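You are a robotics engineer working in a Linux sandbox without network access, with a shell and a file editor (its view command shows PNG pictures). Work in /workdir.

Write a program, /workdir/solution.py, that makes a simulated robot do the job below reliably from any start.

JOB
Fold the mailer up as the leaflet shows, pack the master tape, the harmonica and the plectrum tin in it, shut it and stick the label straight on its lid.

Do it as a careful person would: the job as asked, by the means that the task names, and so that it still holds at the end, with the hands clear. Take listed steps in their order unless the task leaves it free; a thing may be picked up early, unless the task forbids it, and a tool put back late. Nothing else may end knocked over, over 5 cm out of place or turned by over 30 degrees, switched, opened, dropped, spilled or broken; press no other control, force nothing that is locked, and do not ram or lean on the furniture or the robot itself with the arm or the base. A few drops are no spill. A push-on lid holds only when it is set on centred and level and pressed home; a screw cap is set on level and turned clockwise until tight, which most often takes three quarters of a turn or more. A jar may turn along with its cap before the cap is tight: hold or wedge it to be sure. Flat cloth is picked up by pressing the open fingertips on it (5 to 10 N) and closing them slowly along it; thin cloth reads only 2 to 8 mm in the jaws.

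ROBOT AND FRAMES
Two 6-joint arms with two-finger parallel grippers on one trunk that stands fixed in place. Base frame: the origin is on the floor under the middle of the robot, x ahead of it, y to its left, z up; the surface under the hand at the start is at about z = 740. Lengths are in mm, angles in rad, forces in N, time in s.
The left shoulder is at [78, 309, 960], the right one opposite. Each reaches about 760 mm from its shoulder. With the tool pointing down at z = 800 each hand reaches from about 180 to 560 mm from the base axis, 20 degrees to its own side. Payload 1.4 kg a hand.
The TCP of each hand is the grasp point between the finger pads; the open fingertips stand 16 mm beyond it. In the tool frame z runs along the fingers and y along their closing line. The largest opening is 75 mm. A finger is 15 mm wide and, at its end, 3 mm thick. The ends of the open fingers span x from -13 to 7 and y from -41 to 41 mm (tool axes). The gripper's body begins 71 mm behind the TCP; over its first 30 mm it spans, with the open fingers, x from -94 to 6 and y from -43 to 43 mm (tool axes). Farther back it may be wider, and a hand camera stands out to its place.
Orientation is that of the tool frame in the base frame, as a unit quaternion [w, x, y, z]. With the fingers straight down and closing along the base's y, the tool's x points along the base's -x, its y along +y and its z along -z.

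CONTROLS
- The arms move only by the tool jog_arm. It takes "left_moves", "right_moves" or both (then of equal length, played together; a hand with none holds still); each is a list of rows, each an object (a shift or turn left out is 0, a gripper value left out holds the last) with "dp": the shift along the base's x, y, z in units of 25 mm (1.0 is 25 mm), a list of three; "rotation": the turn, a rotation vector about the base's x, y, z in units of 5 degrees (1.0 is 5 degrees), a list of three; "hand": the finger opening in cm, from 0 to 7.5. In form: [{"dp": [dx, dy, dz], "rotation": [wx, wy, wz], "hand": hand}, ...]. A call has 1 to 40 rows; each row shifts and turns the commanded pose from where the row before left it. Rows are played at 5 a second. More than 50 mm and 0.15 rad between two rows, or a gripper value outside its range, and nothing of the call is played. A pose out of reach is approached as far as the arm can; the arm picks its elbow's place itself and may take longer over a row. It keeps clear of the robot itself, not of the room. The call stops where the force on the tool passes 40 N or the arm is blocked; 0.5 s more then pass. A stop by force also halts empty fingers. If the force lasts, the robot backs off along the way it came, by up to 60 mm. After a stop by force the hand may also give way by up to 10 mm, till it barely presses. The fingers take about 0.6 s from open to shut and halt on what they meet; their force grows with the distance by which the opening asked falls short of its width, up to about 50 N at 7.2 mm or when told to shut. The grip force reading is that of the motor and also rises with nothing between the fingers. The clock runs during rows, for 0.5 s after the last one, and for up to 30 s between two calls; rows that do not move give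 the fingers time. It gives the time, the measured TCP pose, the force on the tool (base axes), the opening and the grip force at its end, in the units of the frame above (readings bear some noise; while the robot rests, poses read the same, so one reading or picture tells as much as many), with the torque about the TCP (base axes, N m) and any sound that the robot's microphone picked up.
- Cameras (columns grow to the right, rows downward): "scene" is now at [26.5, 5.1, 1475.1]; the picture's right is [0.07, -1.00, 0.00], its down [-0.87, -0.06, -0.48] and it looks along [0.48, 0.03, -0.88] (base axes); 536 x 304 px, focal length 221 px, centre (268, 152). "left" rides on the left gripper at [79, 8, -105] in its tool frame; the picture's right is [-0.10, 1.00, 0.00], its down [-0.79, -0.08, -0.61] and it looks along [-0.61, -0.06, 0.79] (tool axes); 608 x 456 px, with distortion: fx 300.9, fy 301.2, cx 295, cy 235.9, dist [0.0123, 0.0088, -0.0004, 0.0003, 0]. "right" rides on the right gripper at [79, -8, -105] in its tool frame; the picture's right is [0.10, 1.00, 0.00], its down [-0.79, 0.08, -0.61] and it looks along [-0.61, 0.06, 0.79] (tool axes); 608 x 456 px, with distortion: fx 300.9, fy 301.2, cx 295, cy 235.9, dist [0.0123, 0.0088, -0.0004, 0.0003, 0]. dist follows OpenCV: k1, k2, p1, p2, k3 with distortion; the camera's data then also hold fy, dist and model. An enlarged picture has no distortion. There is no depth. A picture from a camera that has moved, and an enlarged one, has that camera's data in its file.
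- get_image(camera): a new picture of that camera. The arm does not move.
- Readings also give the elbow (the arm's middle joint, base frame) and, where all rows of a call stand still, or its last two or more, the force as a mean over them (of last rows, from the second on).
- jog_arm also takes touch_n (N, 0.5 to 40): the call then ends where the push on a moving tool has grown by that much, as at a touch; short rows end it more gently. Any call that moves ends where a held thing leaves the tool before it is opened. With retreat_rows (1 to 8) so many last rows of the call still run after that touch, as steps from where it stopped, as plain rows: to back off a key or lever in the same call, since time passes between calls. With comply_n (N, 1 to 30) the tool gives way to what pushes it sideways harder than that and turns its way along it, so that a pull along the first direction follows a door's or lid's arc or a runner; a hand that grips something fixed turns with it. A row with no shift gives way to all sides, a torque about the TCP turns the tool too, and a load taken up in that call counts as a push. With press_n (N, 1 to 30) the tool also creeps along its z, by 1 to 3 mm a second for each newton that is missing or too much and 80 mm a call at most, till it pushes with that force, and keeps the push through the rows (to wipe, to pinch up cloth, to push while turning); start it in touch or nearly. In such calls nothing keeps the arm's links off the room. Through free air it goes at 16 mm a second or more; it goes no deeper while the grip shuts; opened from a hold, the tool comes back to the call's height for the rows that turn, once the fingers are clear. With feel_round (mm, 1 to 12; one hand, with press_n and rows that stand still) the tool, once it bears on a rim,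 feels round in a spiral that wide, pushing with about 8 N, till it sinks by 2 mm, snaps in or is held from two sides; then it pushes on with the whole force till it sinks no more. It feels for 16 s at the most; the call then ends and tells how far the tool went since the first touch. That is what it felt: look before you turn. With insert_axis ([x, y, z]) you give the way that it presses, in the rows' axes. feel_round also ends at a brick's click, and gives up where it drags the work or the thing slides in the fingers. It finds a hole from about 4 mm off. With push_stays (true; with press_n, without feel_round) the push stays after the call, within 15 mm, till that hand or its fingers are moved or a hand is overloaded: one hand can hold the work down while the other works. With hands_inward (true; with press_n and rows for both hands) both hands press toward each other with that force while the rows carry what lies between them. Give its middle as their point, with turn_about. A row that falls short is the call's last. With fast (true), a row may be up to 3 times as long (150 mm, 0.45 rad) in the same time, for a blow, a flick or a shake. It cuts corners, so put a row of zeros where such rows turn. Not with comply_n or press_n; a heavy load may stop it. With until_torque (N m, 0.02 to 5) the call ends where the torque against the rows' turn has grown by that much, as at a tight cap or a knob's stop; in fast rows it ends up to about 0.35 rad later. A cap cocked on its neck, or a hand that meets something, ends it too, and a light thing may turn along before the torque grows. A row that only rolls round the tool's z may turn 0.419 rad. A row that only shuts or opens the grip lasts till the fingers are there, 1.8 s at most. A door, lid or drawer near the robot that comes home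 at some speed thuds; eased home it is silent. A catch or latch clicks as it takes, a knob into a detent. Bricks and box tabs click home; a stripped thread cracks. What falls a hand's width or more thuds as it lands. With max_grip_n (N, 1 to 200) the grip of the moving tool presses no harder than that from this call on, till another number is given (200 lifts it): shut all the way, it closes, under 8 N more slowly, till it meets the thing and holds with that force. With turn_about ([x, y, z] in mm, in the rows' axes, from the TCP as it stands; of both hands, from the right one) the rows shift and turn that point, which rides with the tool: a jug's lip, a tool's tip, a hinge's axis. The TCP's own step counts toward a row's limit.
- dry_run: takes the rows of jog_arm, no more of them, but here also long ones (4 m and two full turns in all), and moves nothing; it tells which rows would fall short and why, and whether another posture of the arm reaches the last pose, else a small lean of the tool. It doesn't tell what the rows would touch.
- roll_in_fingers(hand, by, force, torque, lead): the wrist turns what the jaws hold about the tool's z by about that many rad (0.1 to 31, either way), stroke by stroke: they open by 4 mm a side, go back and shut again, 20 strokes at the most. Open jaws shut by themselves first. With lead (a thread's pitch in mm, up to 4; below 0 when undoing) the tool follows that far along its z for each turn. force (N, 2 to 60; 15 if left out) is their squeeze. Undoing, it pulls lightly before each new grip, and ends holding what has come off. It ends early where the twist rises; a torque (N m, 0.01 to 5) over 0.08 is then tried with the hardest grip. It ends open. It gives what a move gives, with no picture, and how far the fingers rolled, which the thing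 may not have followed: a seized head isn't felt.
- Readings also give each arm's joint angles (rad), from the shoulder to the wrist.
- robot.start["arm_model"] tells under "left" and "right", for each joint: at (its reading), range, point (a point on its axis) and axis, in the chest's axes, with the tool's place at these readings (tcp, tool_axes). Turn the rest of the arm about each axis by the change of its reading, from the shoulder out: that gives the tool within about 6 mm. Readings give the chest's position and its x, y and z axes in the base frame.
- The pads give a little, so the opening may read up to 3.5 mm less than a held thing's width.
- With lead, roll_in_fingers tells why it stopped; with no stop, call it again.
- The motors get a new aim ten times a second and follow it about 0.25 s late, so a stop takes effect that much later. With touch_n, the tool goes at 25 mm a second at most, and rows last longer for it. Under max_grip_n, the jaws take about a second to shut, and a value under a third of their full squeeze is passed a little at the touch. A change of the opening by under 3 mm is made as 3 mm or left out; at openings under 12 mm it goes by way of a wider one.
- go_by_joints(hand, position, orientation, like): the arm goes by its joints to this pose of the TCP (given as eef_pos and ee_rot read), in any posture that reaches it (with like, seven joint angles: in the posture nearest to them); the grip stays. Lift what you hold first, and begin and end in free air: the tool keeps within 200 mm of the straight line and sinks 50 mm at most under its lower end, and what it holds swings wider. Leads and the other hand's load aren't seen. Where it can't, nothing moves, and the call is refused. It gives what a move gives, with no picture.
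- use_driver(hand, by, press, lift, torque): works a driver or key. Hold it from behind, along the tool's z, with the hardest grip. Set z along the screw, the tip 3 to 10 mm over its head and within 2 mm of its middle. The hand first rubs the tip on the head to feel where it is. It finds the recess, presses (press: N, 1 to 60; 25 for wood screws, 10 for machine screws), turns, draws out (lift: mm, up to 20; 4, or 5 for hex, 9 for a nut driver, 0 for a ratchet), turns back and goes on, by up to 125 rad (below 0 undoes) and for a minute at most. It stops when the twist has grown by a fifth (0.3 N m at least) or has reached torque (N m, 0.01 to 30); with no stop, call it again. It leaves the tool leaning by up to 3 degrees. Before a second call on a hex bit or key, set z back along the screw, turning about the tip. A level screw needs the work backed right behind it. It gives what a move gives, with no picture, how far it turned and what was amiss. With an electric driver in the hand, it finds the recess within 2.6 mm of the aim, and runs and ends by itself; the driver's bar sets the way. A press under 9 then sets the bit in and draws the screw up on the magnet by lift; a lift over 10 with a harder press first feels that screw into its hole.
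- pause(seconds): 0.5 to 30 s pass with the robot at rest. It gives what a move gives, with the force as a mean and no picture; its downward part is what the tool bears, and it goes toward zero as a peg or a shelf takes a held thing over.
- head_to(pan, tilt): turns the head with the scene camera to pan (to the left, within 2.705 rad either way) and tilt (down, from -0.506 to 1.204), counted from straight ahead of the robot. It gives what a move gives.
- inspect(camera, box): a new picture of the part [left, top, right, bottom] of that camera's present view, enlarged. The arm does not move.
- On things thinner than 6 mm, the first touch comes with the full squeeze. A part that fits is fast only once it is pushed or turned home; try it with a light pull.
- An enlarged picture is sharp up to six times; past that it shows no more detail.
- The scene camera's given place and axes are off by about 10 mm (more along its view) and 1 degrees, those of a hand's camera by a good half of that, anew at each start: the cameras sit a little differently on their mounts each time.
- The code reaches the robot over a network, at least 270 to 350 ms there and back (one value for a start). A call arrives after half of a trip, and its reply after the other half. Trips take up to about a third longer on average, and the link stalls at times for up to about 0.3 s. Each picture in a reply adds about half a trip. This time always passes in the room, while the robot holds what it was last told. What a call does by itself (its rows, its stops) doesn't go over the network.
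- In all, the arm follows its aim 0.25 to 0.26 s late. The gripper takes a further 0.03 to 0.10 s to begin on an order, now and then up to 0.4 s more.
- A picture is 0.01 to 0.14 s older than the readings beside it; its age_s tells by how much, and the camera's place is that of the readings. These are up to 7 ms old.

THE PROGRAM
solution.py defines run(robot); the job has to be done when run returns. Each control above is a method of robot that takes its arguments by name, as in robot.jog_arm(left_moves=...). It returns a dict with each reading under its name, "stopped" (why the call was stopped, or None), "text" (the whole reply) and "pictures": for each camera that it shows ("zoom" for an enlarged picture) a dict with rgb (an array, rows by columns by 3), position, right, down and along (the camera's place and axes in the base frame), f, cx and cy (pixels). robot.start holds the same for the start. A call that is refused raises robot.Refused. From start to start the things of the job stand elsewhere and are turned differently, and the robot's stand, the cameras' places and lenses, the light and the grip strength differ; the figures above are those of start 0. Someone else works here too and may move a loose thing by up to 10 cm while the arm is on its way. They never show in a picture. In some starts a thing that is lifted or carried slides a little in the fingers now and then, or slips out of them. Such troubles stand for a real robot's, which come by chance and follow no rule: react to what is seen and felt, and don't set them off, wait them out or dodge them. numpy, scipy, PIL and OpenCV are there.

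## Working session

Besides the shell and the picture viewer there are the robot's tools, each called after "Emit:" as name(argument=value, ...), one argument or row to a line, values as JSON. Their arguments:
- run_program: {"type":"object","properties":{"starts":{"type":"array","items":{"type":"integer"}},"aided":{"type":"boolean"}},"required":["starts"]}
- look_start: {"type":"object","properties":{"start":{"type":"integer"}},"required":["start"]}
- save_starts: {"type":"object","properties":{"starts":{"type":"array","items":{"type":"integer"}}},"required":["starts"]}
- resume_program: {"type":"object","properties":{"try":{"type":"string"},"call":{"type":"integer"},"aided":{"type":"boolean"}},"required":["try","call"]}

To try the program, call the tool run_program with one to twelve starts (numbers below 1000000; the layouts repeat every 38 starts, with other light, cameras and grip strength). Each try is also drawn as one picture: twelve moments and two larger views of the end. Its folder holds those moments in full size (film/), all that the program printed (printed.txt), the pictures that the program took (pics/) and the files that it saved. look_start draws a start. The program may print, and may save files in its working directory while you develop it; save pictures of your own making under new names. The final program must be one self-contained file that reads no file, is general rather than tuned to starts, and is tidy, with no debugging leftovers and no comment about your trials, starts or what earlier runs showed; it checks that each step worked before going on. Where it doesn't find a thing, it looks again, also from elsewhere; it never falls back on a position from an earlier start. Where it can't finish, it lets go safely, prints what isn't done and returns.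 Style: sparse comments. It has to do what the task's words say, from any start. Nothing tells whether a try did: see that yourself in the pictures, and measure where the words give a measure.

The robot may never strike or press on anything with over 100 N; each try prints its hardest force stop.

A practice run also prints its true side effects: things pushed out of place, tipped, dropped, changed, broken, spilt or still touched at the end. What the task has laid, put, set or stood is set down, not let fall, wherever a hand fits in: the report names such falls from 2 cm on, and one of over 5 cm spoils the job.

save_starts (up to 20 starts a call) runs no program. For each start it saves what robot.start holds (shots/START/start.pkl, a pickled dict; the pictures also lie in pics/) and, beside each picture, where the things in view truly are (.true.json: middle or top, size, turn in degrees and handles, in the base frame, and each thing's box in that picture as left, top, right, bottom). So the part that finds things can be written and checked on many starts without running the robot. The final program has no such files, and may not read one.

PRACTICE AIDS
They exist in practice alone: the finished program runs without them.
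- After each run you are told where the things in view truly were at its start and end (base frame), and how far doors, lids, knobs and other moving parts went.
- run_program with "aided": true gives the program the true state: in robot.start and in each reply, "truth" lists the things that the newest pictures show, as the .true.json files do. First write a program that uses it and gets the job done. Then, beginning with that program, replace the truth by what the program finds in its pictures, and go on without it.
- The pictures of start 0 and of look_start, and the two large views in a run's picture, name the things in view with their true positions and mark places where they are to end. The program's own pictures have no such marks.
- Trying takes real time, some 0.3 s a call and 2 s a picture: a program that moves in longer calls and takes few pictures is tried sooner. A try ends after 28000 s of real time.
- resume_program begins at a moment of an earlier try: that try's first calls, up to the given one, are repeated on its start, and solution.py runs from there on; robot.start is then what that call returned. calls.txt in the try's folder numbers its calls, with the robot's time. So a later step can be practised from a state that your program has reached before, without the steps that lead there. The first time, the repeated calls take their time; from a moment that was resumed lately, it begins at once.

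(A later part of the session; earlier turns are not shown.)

Emit:
run_program(
  starts=[99,100,102,103,105,107,108,110,111,113,95,63],
  aided=true,
)

```text
start 99: the program ran to its end; ended at 779 s after 354 calls; force stops 0; side effects: post box right side is still touched; post box right inner is still touched; post box right roll is still touched; picture: runs/082_start99/film.png
truly, at the start (base frame, mm): mailer middle [438.0, -41.0, 741.0], turned -92.0 degrees; master tape middle [397.0, -381.0, 752.0], turned -93.0 degrees; mailer inside top [442.0, -41.0, 743.0], turned -92.0 degrees; harmonica middle [492.0, -392.0, 753.0], turned -100.0 degrees; plectrum tin middle [578.0, -401.0, 752.0], turned -90.0 degrees; label middle [474.0, 277.0, 815.0], turned -78.0 degrees; label feeder middle [511.0, 285.0, 777.0], turned -78.0 degrees; mailer left inner wall middle [444.0, 155.0, 741.0], turned to 0.0 degrees (shut 90.0, open 0.0); purple post tray middle [484.0, -391.0, 746.0], turned -96.0 degrees; mailer left wall top middle [442.0, 117.0, 741.0], turned to 0.0 degrees (shut 90.0, open 0.0); mailer left front ear middle [350.0, 67.0, 741.0], turned to -0.0 degrees (shut 90.0, open 0.0); mailer left outer wall middle [441.0, 78.0, 741.0], turned to -0.0 degrees (shut 90.0, open 0.0); mailer right inner wall middle [432.0, -237.0, 741.0], turned to 0.0 degrees (shut 90.0, open 0.0)
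truly, at the end (base frame, mm): mailer middle [427.0, -147.0, 742.0], turned -93.0 degrees; master tape middle [397.0, -381.0, 752.0], turned -93.0 degrees; mailer inside top [431.0, -148.0, 744.0], turned -93.0 degrees; harmonica middle [492.0, -392.0, 753.0], turned -100.0 degrees; plectrum tin middle [578.0, -401.0, 752.0], turned -90.0 degrees; label middle [474.0, 277.0, 815.0], turned -78.0 degrees; mailer right outer wall middle [422.0, -231.0, 777.0], turned to 90.0 degrees (shut 90.0, open 0.0); mailer right inner wall middle [423.0, -224.0, 779.0], turned to 98.5 degrees (shut 90.0, open 0.0); mailer right back ear middle [455.0, -229.0, 777.0], turned to 89.6 degrees (shut 90.0, open 0.0); mailer right front ear middle [391.0, -226.0, 776.0], turned to 89.6 degrees (shut 90.0, open 0.0); mailer right wall top middle [422.0, -227.0, 813.0], turned to 81.9 degrees (shut 90.0, open 0.0); mailer back wall middle [484.0, -151.0, 778.0], turned to 88.8 degrees (shut 90.0, open 0.0); mailer front wall middle [370.0, -144.0, 777.0], turned to 88.8 degrees (shut 90.0, open 0.0); mailer right lid wing middle [480.0, -249.0, 868.0], turned to 0.1 degrees (shut 90.0, open 0.0); mailer lid middle [485.0, -151.0, 868.0], turned to 0.6 degrees (shut 90.0, open 0.0); mailer left inner wall middle [431.0, -71.0, 780.0], turned to 98.4 degrees (shut 90.0, open 0.0)
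truly, parts that move: mailer left inner wall turns from 90 (shut) to 0 (open) degrees: 0 at the start, 0 to 111 on the way, 98.4 at the end; mailer left wall top turns from 90 (shut) to 0 (open) degrees: 0 at the start, 0 to 90 on the way, 80.9 at the end; mailer left front ear turns from 90 (shut) to 0 (open) degrees: -0 at the start, -19.5 to 167.6 on the way, 89.5 at the end; mailer left outer wall turns from 90 (shut) to 0 (open) degrees: -0 at the start, -0 to 90 on the way, 89.7 at the end; mailer right inner wall turns from 90 (shut) to 0 (open) degrees: 0 at the start, -0.1 to 115.2 on the way, 98.5 at the end; mailer right wall top turns from 90 (shut) to 0 (open) degrees: 0 at the start, 0 to 81.9 on the way, 81.9 at the end; mailer right front ear turns from 90 (shut) to 0 (open) degrees: -0 at the start, -19.5 to 170.8 on the way, 89.6 at the end; mailer right outer wall turns from 90 (shut) to 0 (open) degrees: -0 at the start, -0 to 90.3 on the way, 90 at the end

start 100: the program ran to its end; ended at 546 s after 231 calls; force stops 0; side effects: post box right side is still touched; post box right inner is still touched; post box right roll is still touched; picture: runs/082_start100/film.png
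truly, at the start (base frame, mm): mailer middle [470.0, -16.0, 741.0], turned 125.0 degrees; master tape middle [350.0, -380.0, 752.0], turned -75.0 degrees; mailer inside top [466.0, -18.0, 743.0], turned 125.0 degrees; harmonica middle [444.0, -359.0, 753.0], turned -82.0 degrees; plectrum tin middle [529.0, -341.0, 752.0], turned -72.0 degrees; label middle [469.0, 353.0, 815.0], turned -83.0 degrees; label feeder middle [506.0, 357.0, 777.0], turned -83.0 degrees; mailer right inner wall middle [357.0, 145.0, 741.0], turned to 0.0 degrees (shut 90.0, open 0.0); mailer right wall top middle [379.0, 114.0, 741.0], turned to 0.0 degrees (shut 90.0, open 0.0); purple post tray middle [436.0, -361.0, 746.0], turned -78.0 degrees; mailer right front ear middle [483.0, 123.0, 741.0], turned to -0.0 degrees (shut 90.0, open 0.0); mailer right outer wall middle [401.0, 82.0, 741.0], turned to -0.0 degrees (shut 90.0, open 0.0); mailer tuck flap middle [249.0, -170.0, 741.0], turned to -0.0 degrees (shut 90.0, open 0.0); mailer left lid wing middle [377.0, -201.0, 741.0], turned to 0.0 degrees (shut 90.0, open 0.0); mailer right back ear middle [335.0, 19.0, 741.0], turned to 0.0 degrees (shut 90.0, open 0.0)
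truly, at the end (base frame, mm): mailer middle [418.0, -90.0, 742.0], turned -94.0 degrees; master tape middle [350.0, -380.0, 752.0], turned -75.0 degrees; mailer inside top [422.0, -90.0, 743.0], turned -94.0 degrees; harmonica middle [444.0, -359.0, 753.0], turned -82.0 degrees; plectrum tin middle [529.0, -341.0, 752.0], turned -72.0 degrees; label middle [469.0, 353.0, 815.0], turned -83.0 degrees; mailer right outer wall middle [412.0, -173.0, 777.0], turned to 90.0 degrees (shut 90.0, open 0.0); mailer right inner wall middle [412.0, -167.0, 779.0], turned to 100.2 degrees (shut 90.0, open 0.0); mailer right back ear middle [444.0, -172.0, 776.0], turned to 89.6 degrees (shut 90.0, open 0.0); mailer right wall top middle [412.0, -170.0, 813.0], turned to 80.2 degrees (shut 90.0, open 0.0); mailer right front ear middle [381.0, -168.0, 776.0], turned to 89.6 degrees (shut 90.0, open 0.0); mailer back wall middle [475.0, -94.0, 778.0], turned to 88.6 degrees (shut 90.0, open 0.0); mailer right lid wing middle [470.0, -193.0, 867.0], turned to 0.2 degrees (shut 90.0, open 0.0); mailer front wall middle [361.0, -86.0, 777.0], turned to 89.1 degrees (shut 90.0, open 0.0); mailer lid middle [477.0, -95.0, 868.0], turned to 0.1 degrees (shut 90.0, open 0.0); mailer left inner wall middle [423.0, -14.0, 779.0], turned to 97.3 degrees (shut 90.0, open 0.0)
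truly, parts that move: mailer right inner wall turns from 90 (shut) to 0 (open) degrees: 0 at the start, 0 to 108.1 on the way, 100.2 at the end; mailer right wall top turns from 90 (shut) to 0 (open) degrees: 0 at the start, 0 to 80.9 on the way, 80.2 at the end; mailer right front ear turns from 90 (shut) to 0 (open) degrees: -0 at the start, -8.6 to 163.6 on the way, 89.6 at the end; mailer right outer wall turns from 90 (shut) to 0 (open) degrees: -0 at the start, -0 to 90.3 on the way, 90 at the end; mailer tuck flap turns from 90 (shut) to 0 (open) degrees: -0 at the start, -1.3 to 4 on the way, -1.2 at the end; mailer left lid wing turns from 90 (shut) to 0 (open) degrees: 0 at the start, 0 to 0.1 on the way, 0.1 at the end; mailer right back ear turns from 90 (shut) to 0 (open) degrees: 0 at the start, -12.6 to 154.8 on the way, 89.6 at the end; mailer lid turns from 90 (shut) to 0 (open) degrees: -0 at the start, -9.5 to 12 on the way, 0.1 at the end

start 102: the program ran to its end; ended at 650 s after 269 calls; force stops 0; side effects: post box right side is still touched; post box right inner is still touched; post box right roll is still touched; picture: runs/082_start102/film.png
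truly, at the start (base frame, mm): mailer middle [449.0, 102.0, 741.0], turned -87.0 degrees; master tape middle [437.0, -327.0, 752.0], turned -77.0 degrees; mailer inside top [453.0, 102.0, 743.0], turned -87.0 degrees; harmonica middle [531.0, -309.0, 753.0], turned -84.0 degrees; plectrum tin middle [617.0, -293.0, 752.0], turned -74.0 degrees; label middle [536.0, 427.0, 815.0], turned -93.0 degrees; mailer front wall middle [358.0, 97.0, 741.0], turned to 0.0 degrees (shut 90.0, open 0.0); mailer right front ear middle [364.0, -8.0, 741.0], turned to -0.0 degrees (shut 90.0, open 0.0); mailer left front ear middle [354.0, 202.0, 741.0], turned to -0.0 degrees (shut 90.0, open 0.0); mailer right inner wall middle [460.0, -94.0, 741.0], turned to 0.0 degrees (shut 90.0, open 0.0); mailer right outer wall middle [456.0, -17.0, 741.0], turned to -0.0 degrees (shut 90.0, open 0.0); mailer right wall top middle [458.0, -55.0, 741.0], turned to 0.0 degrees (shut 90.0, open 0.0); mailer left outer wall middle [443.0, 221.0, 741.0], turned to -0.0 degrees (shut 90.0, open 0.0); mailer left wall top middle [441.0, 260.0, 741.0], turned to 0.0 degrees (shut 90.0, open 0.0); mailer back wall middle [542.0, 107.0, 741.0], turned to -0.0 degrees (shut 90.0, open 0.0); mailer right back ear middle [545.0, 2.0, 741.0], turned to 0.0 degrees (shut 90.0, open 0.0)
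truly, at the end (base frame, mm): mailer middle [424.0, -74.0, 742.0], turned -92.0 degrees; master tape middle [437.0, -327.0, 752.0], turned -77.0 degrees; mailer inside top [428.0, -74.0, 743.0], turned -92.0 degrees; harmonica middle [531.0, -309.0, 753.0], turned -84.0 degrees; plectrum tin middle [617.0, -293.0, 752.0], turned -74.0 degrees; label middle [536.0, 427.0, 815.0], turned -93.0 degrees; mailer right outer wall middle [421.0, -157.0, 777.0], turned to 90.0 degrees (shut 90.0, open 0.0); mailer right inner wall middle [421.0, -151.0, 779.0], turned to 101.2 degrees (shut 90.0, open 0.0); mailer right back ear middle [453.0, -155.0, 776.0], turned to 89.6 degrees (shut 90.0, open 0.0); mailer right front ear middle [389.0, -153.0, 776.0], turned to 89.6 degrees (shut 90.0, open 0.0); mailer right wall top middle [421.0, -154.0, 813.0], turned to 79.1 degrees (shut 90.0, open 0.0); mailer back wall middle [482.0, -76.0, 778.0], turned to 88.7 degrees (shut 90.0, open 0.0); mailer front wall middle [367.0, -72.0, 777.0], turned to 89.4 degrees (shut 90.0, open 0.0); mailer right lid wing middle [480.0, -175.0, 867.0], turned to -0.0 degrees (shut 90.0, open 0.0); mailer lid middle [484.0, -77.0, 868.0], turned to -0.2 degrees (shut 90.0, open 0.0); mailer left inner wall middle [427.0, 2.0, 779.0], turned to 98.4 degrees (shut 90.0, open 0.0)
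truly, parts that move: mailer front wall turns from 90 (shut) to 0 (open) degrees: 0 at the start, 0 to 137.4 on the way, 89.4 at the end; mailer right front ear turns from 90 (shut) to 0 (open) degrees: -0 at the start, -5 to 163.5 on the way, 89.6 at the end; mailer left front ear turns from 90 (shut) to 0 (open) degrees: -0 at the start, -5 to 168.3 on the way, 89.5 at the end; mailer right inner wall turns from 90 (shut) to 0 (open) degrees: 0 at the start, 0 to 120.7 on the way, 101.2 at the end; mailer right outer wall turns from 90 (shut) to 0 (open) degrees: -0 at the start, -0 to 90.4 on the way, 90 at the end; mailer right wall top turns from 90 (shut) to 0 (open) degrees: 0 at the start, -0.1 to 80 on the way, 79.1 at the end; mailer left outer wall turns from 90 (shut) to 0 (open) degrees: -0 at the start, -0 to 90.3 on the way, 89.7 at the end; mailer left wall top turns from 90 (shut) to 0 (open) degrees: 0 at the start, 0 to 81.2 on the way, 81 at the end

start 103: the program ran to its end; ended at 651 s after 265 calls; force stops 0; side effects: post box right side is still touched; post box right inner is still touched; post box right roll is still touched; picture: runs/082_start103/film.png
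truly, at the start (base frame, mm): mailer middle [345.0, -1.0, 741.0], turned -125.0 degrees; master tape middle [295.0, -419.0, 752.0], turned -65.0 degrees; mailer inside top [349.0, -3.0, 743.0], turned -125.0 degrees; harmonica middle [384.0, -383.0, 753.0], turned -72.0 degrees; plectrum tin middle [464.0, -350.0, 752.0], turned -62.0 degrees; label middle [374.0, 335.0, 815.0], turned -93.0 degrees; mailer right back ear middle [360.0, -139.0, 741.0], turned to 0.0 degrees (shut 90.0, open 0.0); mailer right lid wing middle [439.0, -186.0, 741.0], turned to 0.0 degrees (shut 90.0, open 0.0); purple post tray middle [376.0, -386.0, 746.0], turned -68.0 degrees; mailer right inner wall middle [234.0, -162.0, 741.0], turned to 0.0 degrees (shut 90.0, open 0.0); mailer right wall top middle [255.0, -131.0, 741.0], turned to 0.0 degrees (shut 90.0, open 0.0); mailer front wall middle [270.0, 51.0, 741.0], turned to 0.0 degrees (shut 90.0, open 0.0); mailer right outer wall middle [278.0, -99.0, 741.0], turned to -0.0 degrees (shut 90.0, open 0.0); mailer right front ear middle [211.0, -36.0, 741.0], turned to -0.0 degrees (shut 90.0, open 0.0); mailer left front ear middle [331.0, 137.0, 741.0], turned to -0.0 degrees (shut 90.0, open 0.0); mailer left outer wall middle [413.0, 97.0, 741.0], turned to -0.0 degrees (shut 90.0, open 0.0)
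truly, at the end (base frame, mm): mailer middle [438.0, -88.0, 742.0], turned -90.0 degrees; master tape middle [295.0, -419.0, 752.0], turned -65.0 degrees; mailer inside top [442.0, -88.0, 744.0], turned -90.0 degrees; harmonica middle [384.0, -383.0, 753.0], turned -72.0 degrees; plectrum tin middle [464.0, -350.0, 752.0], turned -62.0 degrees; label middle [374.0, 335.0, 815.0], turned -93.0 degrees; mailer right outer wall middle [437.0, -172.0, 778.0], turned to 90.0 degrees (shut 90.0, open 0.0); mailer right inner wall middle [437.0, -165.0, 779.0], turned to 99.4 degrees (shut 90.0, open 0.0); mailer right back ear middle [469.0, -168.0, 777.0], turned to 89.6 degrees (shut 90.0, open 0.0); mailer right front ear middle [405.0, -168.0, 776.0], turned to 89.6 degrees (shut 90.0, open 0.0); mailer right wall top middle [437.0, -168.0, 814.0], turned to 81.0 degrees (shut 90.0, open 0.0); mailer back wall middle [495.0, -88.0, 779.0], turned to 88.8 degrees (shut 90.0, open 0.0); mailer front wall middle [380.0, -88.0, 777.0], turned to 88.8 degrees (shut 90.0, open 0.0); mailer right lid wing middle [495.0, -187.0, 869.0], turned to 0.0 degrees (shut 90.0, open 0.0); mailer lid middle [495.0, -89.0, 869.0], turned to 0.1 degrees (shut 90.0, open 0.0); mailer left inner wall middle [438.0, -12.0, 779.0], turned to 97.7 degrees (shut 90.0, open 0.0)
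truly, parts that move: mailer right back ear turns from 90 (shut) to 0 (open) degrees: 0 at the start, -13.1 to 154.4 on the way, 89.6 at the end; mailer right lid wing turns from 90 (shut) to 0 (open) degrees: 0 at the start, 0 to 0 on the way, 0 at the end; mailer right inner wall turns from 90 (shut) to 0 (open) degrees: 0 at the start, 0 to 111.4 on the way, 99.4 at the end; mailer right wall top turns from 90 (shut) to 0 (open) degrees: 0 at the start, 0 to 81 on the way, 81 at the end; mailer front wall turns from 90 (shut) to 0 (open) degrees: 0 at the start, 0 to 134.5 on the way, 88.8 at the end; mailer right outer wall turns from 90 (shut) to 0 (open) degrees: -0 at the start, -0 to 90.3 on the way, 90 at the end; mailer right front ear turns from 90 (shut) to 0 (open) degrees: -0 at the start, -0.5 to 166.3 on the way, 89.6 at the end; mailer left front ear turns from 90 (shut) to 0 (open) degrees: -0 at the start, -0.5 to 164.3 on the way, 89.5 at the end
Trouble: a panel did not stay folded

start 105: the program ran to its end; ended at 675 s after 275 calls; force stops 0; side effects: post box right side is still touched; post box right inner is still touched; post box right roll is still touched; picture: runs/082_start105/film.png
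truly, at the start (base frame, mm): mailer middle [426.0, -42.0, 741.0], turned -70.0 degrees; master tape middle [573.0, -466.0, 752.0], turned 69.0 degrees; mailer inside top [430.0, -40.0, 743.0], turned -70.0 degrees; harmonica middle [485.0, -427.0, 753.0], turned 62.0 degrees; plectrum tin middle [406.0, -391.0, 752.0], turned 72.0 degrees; label middle [482.0, 281.0, 815.0], turned -96.0 degrees; label feeder middle [520.0, 276.0, 777.0], turned -96.0 degrees; mailer left inner wall middle [359.0, 142.0, 741.0], turned to 0.0 degrees (shut 90.0, open 0.0); mailer left wall top middle [372.0, 107.0, 741.0], turned to 0.0 degrees (shut 90.0, open 0.0); mailer left outer wall middle [385.0, 70.0, 741.0], turned to -0.0 degrees (shut 90.0, open 0.0); purple post tray middle [493.0, -430.0, 746.0], turned 66.0 degrees; mailer left back ear middle [475.0, 88.0, 741.0], turned to 0.0 degrees (shut 90.0, open 0.0); mailer left front ear middle [305.0, 26.0, 741.0], turned to -0.0 degrees (shut 90.0, open 0.0); mailer left lid wing middle [563.0, 113.0, 741.0], turned to 0.0 degrees (shut 90.0, open 0.0)
truly, at the end (base frame, mm): mailer middle [421.0, -136.0, 742.0], turned -94.0 degrees; master tape middle [573.0, -466.0, 752.0], turned 69.0 degrees; mailer inside top [425.0, -137.0, 743.0], turned -94.0 degrees; harmonica middle [485.0, -427.0, 753.0], turned 62.0 degrees; plectrum tin middle [406.0, -391.0, 752.0], turned 72.0 degrees; label middle [482.0, 281.0, 815.0], turned -96.0 degrees; mailer right outer wall middle [415.0, -219.0, 778.0], turned to 90.0 degrees (shut 90.0, open 0.0); mailer right inner wall middle [416.0, -213.0, 779.0], turned to 99.2 degrees (shut 90.0, open 0.0); mailer right back ear middle [447.0, -218.0, 777.0], turned to 89.6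 degrees (shut 90.0, open 0.0); mailer right front ear middle [383.0, -214.0, 776.0], turned to 89.6 degrees (shut 90.0, open 0.0); mailer right wall top middle [415.0, -216.0, 813.0], turned to 81.1 degrees (shut 90.0, open 0.0); mailer back wall middle [477.0, -140.0, 778.0], turned to 88.7 degrees (shut 90.0, open 0.0); mailer front wall middle [363.0, -133.0, 777.0], turned to 88.6 degrees (shut 90.0, open 0.0); mailer right lid wing middle [473.0, -238.0, 868.0], turned to 0.2 degrees (shut 90.0, open 0.0); mailer lid middle [479.0, -140.0, 868.0], turned to -0.4 degrees (shut 90.0, open 0.0); mailer left inner wall middle [425.0, -60.0, 779.0], turned to 101.2 degrees (shut 90.0, open 0.0)
truly, parts that move: mailer left inner wall turns from 90 (shut) to 0 (open) degrees: 0 at the start, 0 to 110.2 on the way, 101.2 at the end; mailer left wall top turns from 90 (shut) to 0 (open) degrees: 0 at the start, 0 to 98.4 on the way, 78.1 at the end; mailer left outer wall turns from 90 (shut) to 0 (open) degrees: -0 at the start, -0 to 90.4 on the way, 89.7 at the end; mailer left back ear turns from 90 (shut) to 0 (open) degrees: 0 at the start, -12.7 to 171.4 on the way, 89.5 at the end; mailer left front ear turns from 90 (shut) to 0 (open) degrees: -0 at the start, -16.7 to 168.1 on the way, 89.5 at the end; mailer left lid wing turns from 90 (shut) to 0 (open) degrees: 0 at the start, 0 to 0.4 on the way, 0.3 at the end; mailer right front ear turns from 90 (shut) to 0 (open) degrees: -0 at the start, -16.7 to 167.5 on the way, 89.6 at the end; mailer right inner wall turns from 90 (shut) to 0 (open) degrees: 0 at the start, 0 to 107.3 on the way, 99.2 at the end

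start 107: the program ran to its end; ended at 588 s after 244 calls; force stops 0; side effects: post tray was pushed out of place; post box right side is still touched; post box right inner is still touched; post box right roll is still touched; picture: runs/082_start107/film.png
truly, at the start (base frame, mm): mailer middle [414.0, 131.0, 741.0], turned -123.0 degrees; master tape middle [511.0, -360.0, 752.0], turned 45.0 degrees; mailer inside top [417.0, 129.0, 743.0], turned -123.0 degrees; harmonica middle [448.0, -288.0, 753.0], turned 38.0 degrees; plectrum tin middle [390.0, -223.0, 752.0], turned 48.0 degrees; label middle [470.0, 446.0, 815.0], turned -105.0 degrees; mailer front wall middle [337.0, 181.0, 741.0], turned to 0.0 degrees (shut 90.0, open 0.0); mailer right front ear middle [281.0, 93.0, 741.0], turned to -0.0 degrees (shut 90.0, open 0.0); purple post tray middle [453.0, -294.0, 746.0], turned 42.0 degrees; mailer right inner wall middle [307.0, -33.0, 741.0], turned to 0.0 degrees (shut 90.0, open 0.0); mailer right outer wall middle [349.0, 32.0, 741.0], turned to -0.0 degrees (shut 90.0, open 0.0); mailer left front ear middle [395.0, 269.0, 741.0], turned to -0.0 degrees (shut 90.0, open 0.0); mailer right wall top middle [328.0, -1.0, 741.0], turned to 0.0 degrees (shut 90.0, open 0.0); mailer right back ear middle [433.0, -6.0, 741.0], turned to 0.0 degrees (shut 90.0, open 0.0); mailer right lid wing middle [513.0, -50.0, 741.0], turned to 0.0 degrees (shut 90.0, open 0.0); mailer left outer wall middle [479.0, 231.0, 741.0], turned to -0.0 degrees (shut 90.0, open 0.0)
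truly, at the end (base frame, mm): mailer middle [412.0, -75.0, 743.0], turned -92.0 degrees; master tape middle [516.0, -481.0, 752.0], turned 46.0 degrees; mailer inside top [416.0, -76.0, 745.0], turned -92.0 degrees; harmonica middle [450.0, -411.0, 753.0], turned 39.0 degrees; plectrum tin middle [391.0, -348.0, 752.0], turned 49.0 degrees; label middle [470.0, 446.0, 815.0], turned -105.0 degrees; mailer right outer wall middle [408.0, -159.0, 779.0], turned to 90.2 degrees (shut 90.0, open 0.0); mailer right inner wall middle [408.0, -152.0, 780.0], turned to 102.0 degrees (shut 90.0, open 0.0); mailer right back ear middle [440.0, -157.0, 778.0], turned to 89.7 degrees (shut 90.0, open 0.0); mailer right front ear middle [377.0, -154.0, 776.0], turned to 89.7 degrees (shut 90.0, open 0.0); mailer right wall top middle [407.0, -155.0, 815.0], turned to 78.4 degrees (shut 90.0, open 0.0); mailer back wall middle [468.0, -78.0, 780.0], turned to 88.8 degrees (shut 90.0, open 0.0); mailer front wall middle [354.0, -73.0, 777.0], turned to 89.4 degrees (shut 90.0, open 0.0); mailer right lid wing middle [464.0, -176.0, 870.0], turned to 0.1 degrees (shut 90.0, open 0.0); mailer lid middle [468.0, -78.0, 871.0], turned to -0.4 degrees (shut 90.0, open 0.0); mailer left inner wall middle [414.0, 1.0, 780.0], turned to 96.9 degrees (shut 90.0, open 0.0)
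truly, parts that move: mailer front wall turns from 90 (shut) to 0 (open) degrees: 0 at the start, 0 to 142.9 on the way, 89.4 at the end; mailer right front ear turns from 90 (shut) to 0 (open) degrees: -0 at the start, -17.3 to 165.8 on the way, 89.7 at the end; mailer right inner wall turns from 90 (shut) to 0 (open) degrees: 0 at the start, 0 to 111.8 on the way, 102 at the end; mailer right outer wall turns from 90 (shut) to 0 (open) degrees: -0 at the start, -0 to 90.4 on the way, 90.2 at the end; mailer left front ear turns from 90 (shut) to 0 (open) degrees: -0 at the start, -17.3 to 168.3 on the way, 89.5 at the end; mailer right wall top turns from 90 (shut) to 0 (open) degrees: 0 at the start, 0 to 80 on the way, 78.4 at the end; mailer right back ear turns from 90 (shut) to 0 (open) degrees: 0 at the start, -12.2 to 160 on the way, 89.7 at the end; mailer right lid wing turns from 90 (shut) to 0 (open) degrees: 0 at the start, 0 to 0.1 on the way, 0.1 at the end

start 108: the program ran to its end; ended at 1165 s after 573 calls; force stops 0; side effects: post box right side is still touched; post box right inner is still touched; post box right roll is still touched; picture: runs/082_start108/film.png
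truly, at the start (base frame, mm): mailer middle [413.0, -90.0, 741.0], turned -94.0 degrees; master tape middle [357.0, -427.0, 752.0], turned -108.0 degrees; mailer inside top [417.0, -90.0, 743.0], turned -94.0 degrees; harmonica middle [447.0, -461.0, 753.0], turned -115.0 degrees; plectrum tin middle [528.0, -492.0, 752.0], turned -105.0 degrees; label middle [486.0, 245.0, 815.0], turned -98.0 degrees; mailer right inner wall middle [401.0, -286.0, 741.0], turned to 0.0 degrees (shut 90.0, open 0.0); purple post tray middle [440.0, -458.0, 746.0], turned -111.0 degrees; mailer right wall top middle [403.0, -248.0, 741.0], turned to 0.0 degrees (shut 90.0, open 0.0); label feeder middle [524.0, 239.0, 777.0], turned -98.0 degrees; mailer right front ear middle [316.0, -189.0, 741.0], turned to -0.0 degrees (shut 90.0, open 0.0); mailer right outer wall middle [406.0, -209.0, 741.0], turned to -0.0 degrees (shut 90.0, open 0.0); mailer left inner wall middle [426.0, 106.0, 741.0], turned to 0.0 degrees (shut 90.0, open 0.0); mailer right back ear middle [497.0, -201.0, 741.0], turned to 0.0 degrees (shut 90.0, open 0.0); mailer front wall middle [322.0, -84.0, 741.0], turned to 0.0 degrees (shut 90.0, open 0.0); mailer left wall top middle [423.0, 68.0, 741.0], turned to 0.0 degrees (shut 90.0, open 0.0)
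truly, at the end (base frame, mm): mailer middle [416.0, -161.0, 742.0], turned -88.0 degrees; master tape middle [357.0, -427.0, 752.0], turned -108.0 degrees; mailer inside top [420.0, -160.0, 744.0], turned -88.0 degrees; harmonica middle [447.0, -461.0, 753.0], turned -115.0 degrees; plectrum tin middle [528.0, -492.0, 752.0], turned -105.0 degrees; label middle [486.0, 245.0, 815.0], turned -98.0 degrees; mailer right outer wall middle [419.0, -244.0, 777.0], turned to 90.0 degrees (shut 90.0, open 0.0); mailer right inner wall middle [419.0, -237.0, 779.0], turned to 98.2 degrees (shut 90.0, open 0.0); mailer right back ear middle [451.0, -240.0, 776.0], turned to 89.6 degrees (shut 90.0, open 0.0); mailer right front ear middle [387.0, -242.0, 776.0], turned to 89.6 degrees (shut 90.0, open 0.0); mailer right wall top middle [419.0, -241.0, 813.0], turned to 82.2 degrees (shut 90.0, open 0.0); mailer back wall middle [473.0, -159.0, 778.0], turned to 88.8 degrees (shut 90.0, open 0.0); mailer front wall middle [359.0, -163.0, 777.0], turned to 88.9 degrees (shut 90.0, open 0.0); mailer right lid wing middle [478.0, -257.0, 867.0], turned to 0.0 degrees (shut 90.0, open 0.0); mailer lid middle [475.0, -159.0, 868.0], turned to -0.4 degrees (shut 90.0, open 0.0); mailer left inner wall middle [413.0, -84.0, 779.0], turned to 93.8 degrees (shut 90.0, open 0.0)
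truly, parts that move: mailer right inner wall turns from 90 (shut) to 0 (open) degrees: 0 at the start, 0 to 111.8 on the way, 98.2 at the end; mailer right wall top turns from 90 (shut) to 0 (open) degrees: 0 at the start, 0 to 82.2 on the way, 82.2 at the end; mailer right front ear turns from 90 (shut) to 0 (open) degrees: -0 at the start, -17.9 to 164.3 on the way, 89.6 at the end; mailer right outer wall turns from 90 (shut) to 0 (open) degrees: -0 at the start, -0 to 90.4 on the way, 90 at the end; mailer left inner wall turns from 90 (shut) to 0 (open) degrees: 0 at the start, -0.1 to 104.8 on the way, 93.8 at the end; mailer right back ear turns from 90 (shut) to 0 (open) degrees: 0 at the start, -16 to 162.4 on the way, 89.6 at the end; mailer front wall turns from 90 (shut) to 0 (open) degrees: 0 at the start, 0 to 143 on the way, 88.9 at the end; mailer left wall top turns from 90 (shut) to 0 (open) degrees: 0 at the start, -0.1 to 96.5 on the way, 85.6 at the end
Trouble: the mailer could not be slid into place
Trouble: the mailer could not be slid into place

start 110: the program ran to its end; ended at 680 s after 275 calls; force stops 0; side effects: post tray was pushed out of place; post box right side is still touched; post box right inner is still touched; post box right roll is still touched; picture: runs/082_start110/film.png
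truly, at the start (base frame, mm): mailer middle [512.0, 21.0, 741.0], turned 25.0 degrees; master tape middle [477.0, -235.0, 752.0], turned -167.0 degrees; mailer inside top [510.0, 24.0, 743.0], turned 25.0 degrees; harmonica middle [493.0, -330.0, 753.0], turned -174.0 degrees; plectrum tin middle [507.0, -416.0, 752.0], turned -164.0 degrees; label middle [539.0, 405.0, 815.0], turned -88.0 degrees; mailer tuck flap middle [399.0, 265.0, 741.0], turned to -0.0 degrees (shut 90.0, open 0.0); label feeder middle [577.0, 407.0, 777.0], turned -88.0 degrees; mailer lid middle [435.0, 186.0, 741.0], turned to -0.0 degrees (shut 90.0, open 0.0); mailer left lid wing middle [346.0, 145.0, 741.0], turned to 0.0 degrees (shut 90.0, open 0.0); purple post tray middle [491.0, -322.0, 746.0], turned -170.0 degrees; mailer right lid wing middle [525.0, 227.0, 741.0], turned to 0.0 degrees (shut 90.0, open 0.0); mailer back wall middle [473.0, 105.0, 741.0], turned to -0.0 degrees (shut 90.0, open 0.0)
truly, at the end (base frame, mm): mailer middle [428.0, -73.0, 742.0], turned -93.0 degrees; master tape middle [476.0, -359.0, 752.0], turned -168.0 degrees; mailer inside top [432.0, -74.0, 743.0], turned -93.0 degrees; harmonica middle [491.0, -454.0, 753.0], turned -175.0 degrees; plectrum tin middle [505.0, -540.0, 752.0], turned -165.0 degrees; label middle [539.0, 405.0, 815.0], turned -88.0 degrees; mailer right outer wall middle [424.0, -157.0, 777.0], turned to 90.0 degrees (shut 90.0, open 0.0); mailer right inner wall middle [424.0, -150.0, 779.0], turned to 100.8 degrees (shut 90.0, open 0.0); mailer right back ear middle [456.0, -155.0, 776.0], turned to 89.6 degrees (shut 90.0, open 0.0); mailer right front ear middle [392.0, -152.0, 776.0], turned to 89.6 degrees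 (shut 90.0, open 0.0); mailer right wall top middle [424.0, -153.0, 813.0], turned to 79.5 degrees (shut 90.0, open 0.0); mailer back wall middle [485.0, -76.0, 778.0], turned to 88.7 degrees (shut 90.0, open 0.0); mailer front wall middle [371.0, -71.0, 777.0], turned to 88.9 degrees (shut 90.0, open 0.0); mailer right lid wing middle [482.0, -175.0, 867.0], turned to 0.2 degrees (shut 90.0, open 0.0); mailer lid middle [487.0, -77.0, 868.0], turned to -0.4 degrees (shut 90.0, open 0.0); mailer left inner wall middle [432.0, 3.0, 779.0], turned to 97.6 degrees (shut 90.0, open 0.0)
truly, parts that move: mailer tuck flap turns from 90 (shut) to 0 (open) degrees: -0 at the start, -1.2 to 3.8 on the way, -1.2 at the end; mailer lid turns from 90 (shut) to 0 (open) degrees: -0 at the start, -8.9 to 11.6 on the way, -0.4 at the end; mailer left lid wing turns from 90 (shut) to 0 (open) degrees: 0 at the start, 0 to 0.2 on the way, 0.1 at the end; mailer right lid wing turns from 90 (shut) to 0 (open) degrees: 0 at the start, 0 to 0.3 on the way, 0.2 at the end; mailer back wall turns from 90 (shut) to 0 (open) degrees: -0 at the start, -0 to 141.7 on the way, 88.7 at the end; mailer left back ear turns from 90 (shut) to 0 (open) degrees: 0 at the start, -13.6 to 158.1 on the way, 89.5 at the end; mailer left outer wall turns from 90 (shut) to 0 (open) degrees: -0 at the start, -0.1 to 89.9 on the way, 89.7 at the end; mailer left wall top turns from 90 (shut) to 0 (open) degrees: 0 at the start, -0.2 to 95.8 on the way, 81.8 at the end

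start 111: the program ran to its end; ended at 731 s after 306 calls; force stops 1, the hardest at 40 N; side effects: post box right side is still touched; post box right inner is still touched; post box right roll is still touched; picture: runs/082_start111/film.png
truly, at the start (base frame, mm): mailer middle [382.0, -107.0, 741.0], turned -33.0 degrees; master tape middle [528.0, -432.0, 752.0], turned 111.0 degrees; mailer inside top [385.0, -104.0, 743.0], turned -33.0 degrees; harmonica middle [437.0, -461.0, 753.0], turned 104.0 degrees; plectrum tin middle [354.0, -487.0, 752.0], turned 114.0 degrees; label middle [439.0, 264.0, 815.0], turned -98.0 degrees; mailer left wall top middle [250.0, -21.0, 741.0], turned to 0.0 degrees (shut 90.0, open 0.0); mailer left outer wall middle [283.0, -42.0, 741.0], turned to -0.0 degrees (shut 90.0, open 0.0); mailer left inner wall middle [218.0, 0.0, 741.0], turned to 0.0 degrees (shut 90.0, open 0.0); mailer left back ear middle [344.0, 26.0, 741.0], turned to 0.0 degrees (shut 90.0, open 0.0); mailer left front ear middle [245.0, -126.0, 741.0], turned to -0.0 degrees (shut 90.0, open 0.0); mailer left lid wing middle [400.0, 99.0, 741.0], turned to 0.0 degrees (shut 90.0, open 0.0); mailer back wall middle [433.0, -30.0, 741.0], turned to -0.0 degrees (shut 90.0, open 0.0); mailer front wall middle [332.0, -184.0, 741.0], turned to 0.0 degrees (shut 90.0, open 0.0); mailer lid middle [482.0, 45.0, 741.0], turned to -0.0 degrees (shut 90.0, open 0.0); mailer right back ear middle [520.0, -89.0, 741.0], turned to 0.0 degrees (shut 90.0, open 0.0)
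truly, at the end (base frame, mm): mailer middle [425.0, -160.0, 743.0], turned -92.0 degrees; master tape middle [528.0, -432.0, 752.0], turned 111.0 degrees; mailer inside top [429.0, -160.0, 744.0], turned -92.0 degrees; harmonica middle [437.0, -461.0, 753.0], turned 104.0 degrees; plectrum tin middle [354.0, -487.0, 752.0], turned 114.0 degrees; label middle [439.0, 264.0, 815.0], turned -98.0 degrees; mailer right outer wall middle [422.0, -243.0, 778.0], turned to 90.1 degrees (shut 90.0, open 0.0); mailer right inner wall middle [422.0, -237.0, 780.0], turned to 100.5 degrees (shut 90.0, open 0.0); mailer right back ear middle [454.0, -241.0, 778.0], turned to 89.6 degrees (shut 90.0, open 0.0); mailer right front ear middle [390.0, -239.0, 777.0], turned to 89.6 degrees (shut 90.0, open 0.0); mailer right wall top middle [421.0, -240.0, 814.0], turned to 79.9 degrees (shut 90.0, open 0.0); mailer back wall middle [482.0, -162.0, 779.0], turned to 88.9 degrees (shut 90.0, open 0.0); mailer front wall middle [368.0, -158.0, 777.0], turned to 88.9 degrees (shut 90.0, open 0.0); mailer right lid wing middle [478.0, -261.0, 869.0], turned to 0.2 degrees (shut 90.0, open 0.0); mailer lid middle [482.0, -162.0, 870.0], turned to -0.1 degrees (shut 90.0, open 0.0); mailer left inner wall middle [427.0, -84.0, 780.0], turned to 96.7 degrees (shut 90.0, open 0.0)
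truly, parts that move: mailer left wall top turns from 90 (shut) to 0 (open) degrees: 0 at the start, -0.1 to 96.9 on the way, 82.7 at the end; mailer left outer wall turns from 90 (shut) to 0 (open) degrees: -0 at the start, -0 to 89.9 on the way, 89.6 at the end; mailer left inner wall turns from 90 (shut) to 0 (open) degrees: 0 at the start, -0.1 to 106.6 on the way, 96.7 at the end; mailer left back ear turns from 90 (shut) to 0 (open) degrees: 0 at the start, -13.7 to 157.2 on the way, 89.5 at the end; mailer left front ear turns from 90 (shut) to 0 (open) degrees: -0 at the start, -19.7 to 165.8 on the way, 89.5 at the end; mailer left lid wing turns from 90 (shut) to 0 (open) degrees: 0 at the start, 0 to 0.5 on the way, 0.4 at the end; mailer back wall turns from 90 (shut) to 0 (open) degrees: -0 at the start, -0 to 141.7 on the way, 88.9 at the end; mailer front wall turns from 90 (shut) to 0 (open) degrees: 0 at the start, 0 to 143.7 on the way, 88.9 at the end
Trouble: stopped in row 20 (right hand): the force on the tool passed its limit at 40 N (the readings are from after the stop); the commanded pose is now the measured one

start 113: the program ran to its end; ended at 630 s after 263 calls; force stops 0; side effects: post box right side is still touched; post box right inner is still touched; post box right roll is still touched; picture: runs/082_start113/film.png
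truly, at the start (base frame, mm): mailer middle [458.0, -91.0, 741.0], turned -89.0 degrees; master tape middle [409.0, -450.0, 752.0], turned -88.0 degrees; mailer inside top [462.0, -91.0, 743.0], turned -89.0 degrees; harmonica middle [505.0, -451.0, 753.0], turned -95.0 degrees; plectrum tin middle [592.0, -452.0, 752.0], turned -85.0 degrees; label middle [519.0, 290.0, 815.0], turned -112.0 degrees; mailer left front ear middle [365.0, 12.0, 741.0], turned to -0.0 degrees (shut 90.0, open 0.0); mailer front wall middle [366.0, -93.0, 741.0], turned to 0.0 degrees (shut 90.0, open 0.0); mailer left outer wall middle [455.0, 28.0, 741.0], turned to -0.0 degrees (shut 90.0, open 0.0); mailer left wall top middle [454.0, 67.0, 741.0], turned to 0.0 degrees (shut 90.0, open 0.0); mailer left inner wall middle [453.0, 105.0, 741.0], turned to 0.0 degrees (shut 90.0, open 0.0); mailer right front ear middle [370.0, -198.0, 741.0], turned to -0.0 degrees (shut 90.0, open 0.0); mailer left back ear middle [546.0, 17.0, 741.0], turned to 0.0 degrees (shut 90.0, open 0.0); mailer back wall middle [550.0, -88.0, 741.0], turned to -0.0 degrees (shut 90.0, open 0.0); mailer right outer wall middle [461.0, -210.0, 741.0], turned to -0.0 degrees (shut 90.0, open 0.0); purple post tray middle [497.0, -451.0, 746.0], turned -91.0 degrees
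truly, at the end (base frame, mm): mailer middle [419.0, -116.0, 742.0], turned -93.0 degrees; master tape middle [409.0, -450.0, 752.0], turned -88.0 degrees; mailer inside top [423.0, -116.0, 744.0], turned -93.0 degrees; harmonica middle [505.0, -451.0, 753.0], turned -95.0 degrees; plectrum tin middle [592.0, -452.0, 752.0], turned -85.0 degrees; label middle [519.0, 290.0, 815.0], turned -112.0 degrees; mailer right outer wall middle [415.0, -200.0, 777.0], turned to 90.0 degrees (shut 90.0, open 0.0); mailer right inner wall middle [415.0, -193.0, 779.0], turned to 100.1 degrees (shut 90.0, open 0.0); mailer right back ear middle [447.0, -198.0, 776.0], turned to 89.6 degrees (shut 90.0, open 0.0); mailer right wall top middle [415.0, -196.0, 813.0], turned to 80.3 degrees (shut 90.0, open 0.0); mailer right front ear middle [383.0, -195.0, 776.0], turned to 89.6 degrees (shut 90.0, open 0.0); mailer back wall middle [476.0, -119.0, 778.0], turned to 88.8 degrees (shut 90.0, open 0.0); mailer front wall middle [362.0, -114.0, 777.0], turned to 89.4 degrees (shut 90.0, open 0.0); mailer right lid wing middle [473.0, -218.0, 867.0], turned to 0.1 degrees (shut 90.0, open 0.0); mailer lid middle [478.0, -120.0, 868.0], turned to -0.0 degrees (shut 90.0, open 0.0); mailer left inner wall middle [422.0, -40.0, 779.0], turned to 97.9 degrees (shut 90.0, open 0.0)
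truly, parts that move: mailer left front ear turns from 90 (shut) to 0 (open) degrees: -0 at the start, -12.5 to 167.3 on the way, 89.5 at the end; mailer front wall turns from 90 (shut) to 0 (open) degrees: 0 at the start, 0 to 141.1 on the way, 89.4 at the end; mailer left outer wall turns from 90 (shut) to 0 (open) degrees: -0 at the start, -0.1 to 89.9 on the way, 89.7 at the end; mailer left wall top turns from 90 (shut) to 0 (open) degrees: 0 at the start, -0.1 to 91.6 on the way, 81.5 at the end; mailer left inner wall turns from 90 (shut) to 0 (open) degrees: 0 at the start, 0 to 108.1 on the way, 97.9 at the end; mailer right front ear turns from 90 (shut) to 0 (open) degrees: -0 at the start, -12.5 to 161.4 on the way, 89.6 at the end; mailer left back ear turns from 90 (shut) to 0 (open) degrees: 0 at the start, -10.2 to 150.9 on the way, 89.5 at the end; mailer back wall turns from 90 (shut) to 0 (open) degrees: -0 at the start, -0 to 140.1 on the way, 88.8 at the end

start 95: the program ran to its end; ended at 673 s after 276 calls; force stops 0; side effects: post box right side is still touched; post box right inner is still touched; post box right roll is still touched; picture: runs/082_start95/film.png
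truly, at the start (base frame, mm): mailer middle [370.0, 55.0, 741.0], turned -37.0 degrees; master tape middle [313.0, -231.0, 752.0], turned -114.0 degrees; mailer inside top [373.0, 58.0, 743.0], turned -37.0 degrees; harmonica middle [398.0, -275.0, 753.0], turned -121.0 degrees; plectrum tin middle [476.0, -314.0, 752.0], turned -111.0 degrees; label middle [380.0, 438.0, 815.0], turned -88.0 degrees; mailer left outer wall middle [275.0, 126.0, 741.0], turned to -0.0 degrees (shut 90.0, open 0.0); mailer left wall top middle [244.0, 149.0, 741.0], turned to 0.0 degrees (shut 90.0, open 0.0); mailer left back ear middle [340.0, 190.0, 741.0], turned to 0.0 degrees (shut 90.0, open 0.0); mailer left inner wall middle [213.0, 172.0, 741.0], turned to 0.0 degrees (shut 90.0, open 0.0); mailer left front ear middle [232.0, 45.0, 741.0], turned to -0.0 degrees (shut 90.0, open 0.0); mailer back wall middle [425.0, 129.0, 741.0], turned to -0.0 degrees (shut 90.0, open 0.0); mailer front wall middle [316.0, -19.0, 741.0], turned to 0.0 degrees (shut 90.0, open 0.0); mailer left lid wing middle [400.0, 260.0, 741.0], turned to 0.0 degrees (shut 90.0, open 0.0); mailer right front ear middle [401.0, -81.0, 741.0], turned to -0.0 degrees (shut 90.0, open 0.0); mailer lid middle [479.0, 201.0, 741.0], turned to -0.0 degrees (shut 90.0, open 0.0)
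truly, at the end (base frame, mm): mailer middle [431.0, -57.0, 743.0], turned -93.0 degrees; master tape middle [313.0, -231.0, 752.0], turned -114.0 degrees; mailer inside top [435.0, -57.0, 744.0], turned -93.0 degrees; harmonica middle [398.0, -275.0, 753.0], turned -121.0 degrees; plectrum tin middle [476.0, -314.0, 752.0], turned -111.0 degrees; label middle [380.0, 438.0, 815.0], turned -88.0 degrees; mailer right outer wall middle [426.0, -140.0, 778.0], turned to 90.0 degrees (shut 90.0, open 0.0); mailer right inner wall middle [427.0, -134.0, 780.0], turned to 99.6 degrees (shut 90.0, open 0.0); mailer right back ear middle [458.0, -139.0, 778.0], turned to 89.6 degrees (shut 90.0, open 0.0); mailer right front ear middle [395.0, -136.0, 777.0], turned to 89.6 degrees (shut 90.0, open 0.0); mailer right wall top middle [426.0, -137.0, 814.0], turned to 80.8 degrees (shut 90.0, open 0.0); mailer back wall middle [488.0, -60.0, 780.0], turned to 88.8 degrees (shut 90.0, open 0.0); mailer front wall middle [373.0, -54.0, 777.0], turned to 88.8 degrees (shut 90.0, open 0.0); mailer right lid wing middle [483.0, -158.0, 869.0], turned to 0.0 degrees (shut 90.0, open 0.0); mailer lid middle [488.0, -60.0, 870.0], turned to -0.2 degrees (shut 90.0, open 0.0); purple post tray middle [391.0, -271.0, 746.0], turned -117.0 degrees
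truly, parts that move: mailer left outer wall turns from 90 (shut) to 0 (open) degrees: -0 at the start, -0 to 90.3 on the way, 89.6 at the end; mailer left wall top turns from 90 (shut) to 0 (open) degrees: 0 at the start, 0 to 97.1 on the way, 82.8 at the end; mailer left back ear turns from 90 (shut) to 0 (open) degrees: 0 at the start, -13 to 159.3 on the way, 89.5 at the end; mailer left inner wall turns from 90 (shut) to 0 (open) degrees: 0 at the start, 0 to 106.5 on the way, 96.6 at the end; mailer left front ear turns from 90 (shut) to 0 (open) degrees: -0 at the start, -1.3 to 168.1 on the way, 89.5 at the end; mailer back wall turns from 90 (shut) to 0 (open) degrees: -0 at the start, -0 to 141.4 on the way, 88.8 at the end; mailer front wall turns from 90 (shut) to 0 (open) degrees: 0 at the start, 0 to 135.1 on the way, 88.8 at the end; mailer left lid wing turns from 90 (shut) to 0 (open) degrees: 0 at the start, 0 to 0.3 on the way, 0.2 at the end

start 63: the program ran to its end; ended at 649 s after 258 calls; force stops 0; side effects: post box right side is still touched; post box right inner is still touched; post box right roll is still touched; picture: runs/082_start63/film.png
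truly, at the start (base frame, mm): mailer middle [444.0, -116.0, 741.0], turned -64.0 degrees; master tape middle [445.0, -422.0, 752.0], turned -80.0 degrees; mailer inside top [448.0, -114.0, 743.0], turned -64.0 degrees; harmonica middle [541.0, -410.0, 753.0], turned -87.0 degrees; plectrum tin middle [627.0, -399.0, 752.0], turned -77.0 degrees; label middle [519.0, 221.0, 815.0], turned -96.0 degrees; mailer left inner wall middle [357.0, 60.0, 741.0], turned to 0.0 degrees (shut 90.0, open 0.0); mailer left front ear middle [316.0, -62.0, 741.0], turned to -0.0 degrees (shut 90.0, open 0.0); mailer left wall top middle [374.0, 26.0, 741.0], turned to 0.0 degrees (shut 90.0, open 0.0); mailer left outer wall middle [392.0, -9.0, 741.0], turned to -0.0 degrees (shut 90.0, open 0.0); mailer front wall middle [362.0, -156.0, 741.0], turned to 0.0 degrees (shut 90.0, open 0.0); mailer left back ear middle [479.0, 18.0, 741.0], turned to 0.0 degrees (shut 90.0, open 0.0); mailer back wall middle [527.0, -75.0, 741.0], turned to -0.0 degrees (shut 90.0, open 0.0); mailer left lid wing middle [564.0, 53.0, 741.0], turned to 0.0 degrees (shut 90.0, open 0.0); mailer right front ear middle [409.0, -250.0, 741.0], turned to -0.0 degrees (shut 90.0, open 0.0); label feeder middle [557.0, 217.0, 777.0], turned -96.0 degrees
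truly, at the end (base frame, mm): mailer middle [403.0, -162.0, 742.0], turned -94.0 degrees; master tape middle [445.0, -422.0, 752.0], turned -80.0 degrees; mailer inside top [407.0, -162.0, 743.0], turned -94.0 degrees; harmonica middle [541.0, -410.0, 753.0], turned -87.0 degrees; plectrum tin middle [627.0, -399.0, 752.0], turned -77.0 degrees; label middle [519.0, 221.0, 815.0], turned -96.0 degrees; mailer right outer wall middle [397.0, -245.0, 777.0], turned to 90.0 degrees (shut 90.0, open 0.0); mailer right inner wall middle [398.0, -239.0, 779.0], turned to 99.6 degrees (shut 90.0, open 0.0); mailer right back ear middle [430.0, -244.0, 776.0], turned to 89.6 degrees (shut 90.0, open 0.0); mailer right wall top middle [398.0, -242.0, 813.0], turned to 80.8 degrees (shut 90.0, open 0.0); mailer right front ear middle [366.0, -240.0, 776.0], turned to 89.6 degrees (shut 90.0, open 0.0); mailer back wall middle [460.0, -166.0, 777.0], turned to 88.9 degrees (shut 90.0, open 0.0); mailer front wall middle [346.0, -159.0, 777.0], turned to 89.0 degrees (shut 90.0, open 0.0); mailer right lid wing middle [456.0, -264.0, 867.0], turned to 0.2 degrees (shut 90.0, open 0.0); mailer lid middle [462.0, -166.0, 868.0], turned to -0.3 degrees (shut 90.0, open 0.0); mailer left inner wall middle [408.0, -86.0, 779.0], turned to 98.6 degrees (shut 90.0, open 0.0)
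truly, parts that move: mailer left inner wall turns from 90 (shut) to 0 (open) degrees: 0 at the start, -0.1 to 110 on the way, 98.6 at the end; mailer left front ear turns from 90 (shut) to 0 (open) degrees: -0 at the start, -5.2 to 167.9 on the way, 89.5 at the end; mailer left wall top turns from 90 (shut) to 0 (open) degrees: 0 at the start, 0 to 95.6 on the way, 80.8 at the end; mailer left outer wall turns from 90 (shut) to 0 (open) degrees: -0 at the start, -0 to 90 on the way, 89.7 at the end; mailer front wall turns from 90 (shut) to 0 (open) degrees: 0 at the start, 0 to 137.5 on the way, 89 at the end; mailer left back ear turns from 90 (shut) to 0 (open) degrees: 0 at the start, -16 to 172 on the way, 89.5 at the end; mailer back wall turns from 90 (shut) to 0 (open) degrees: -0 at the start, -0 to 142.4 on the way, 88.9 at the end; mailer left lid wing turns from 90 (shut) to 0 (open) degrees: 0 at the start, 0 to 0.4 on the way, 0.3 at the end
```

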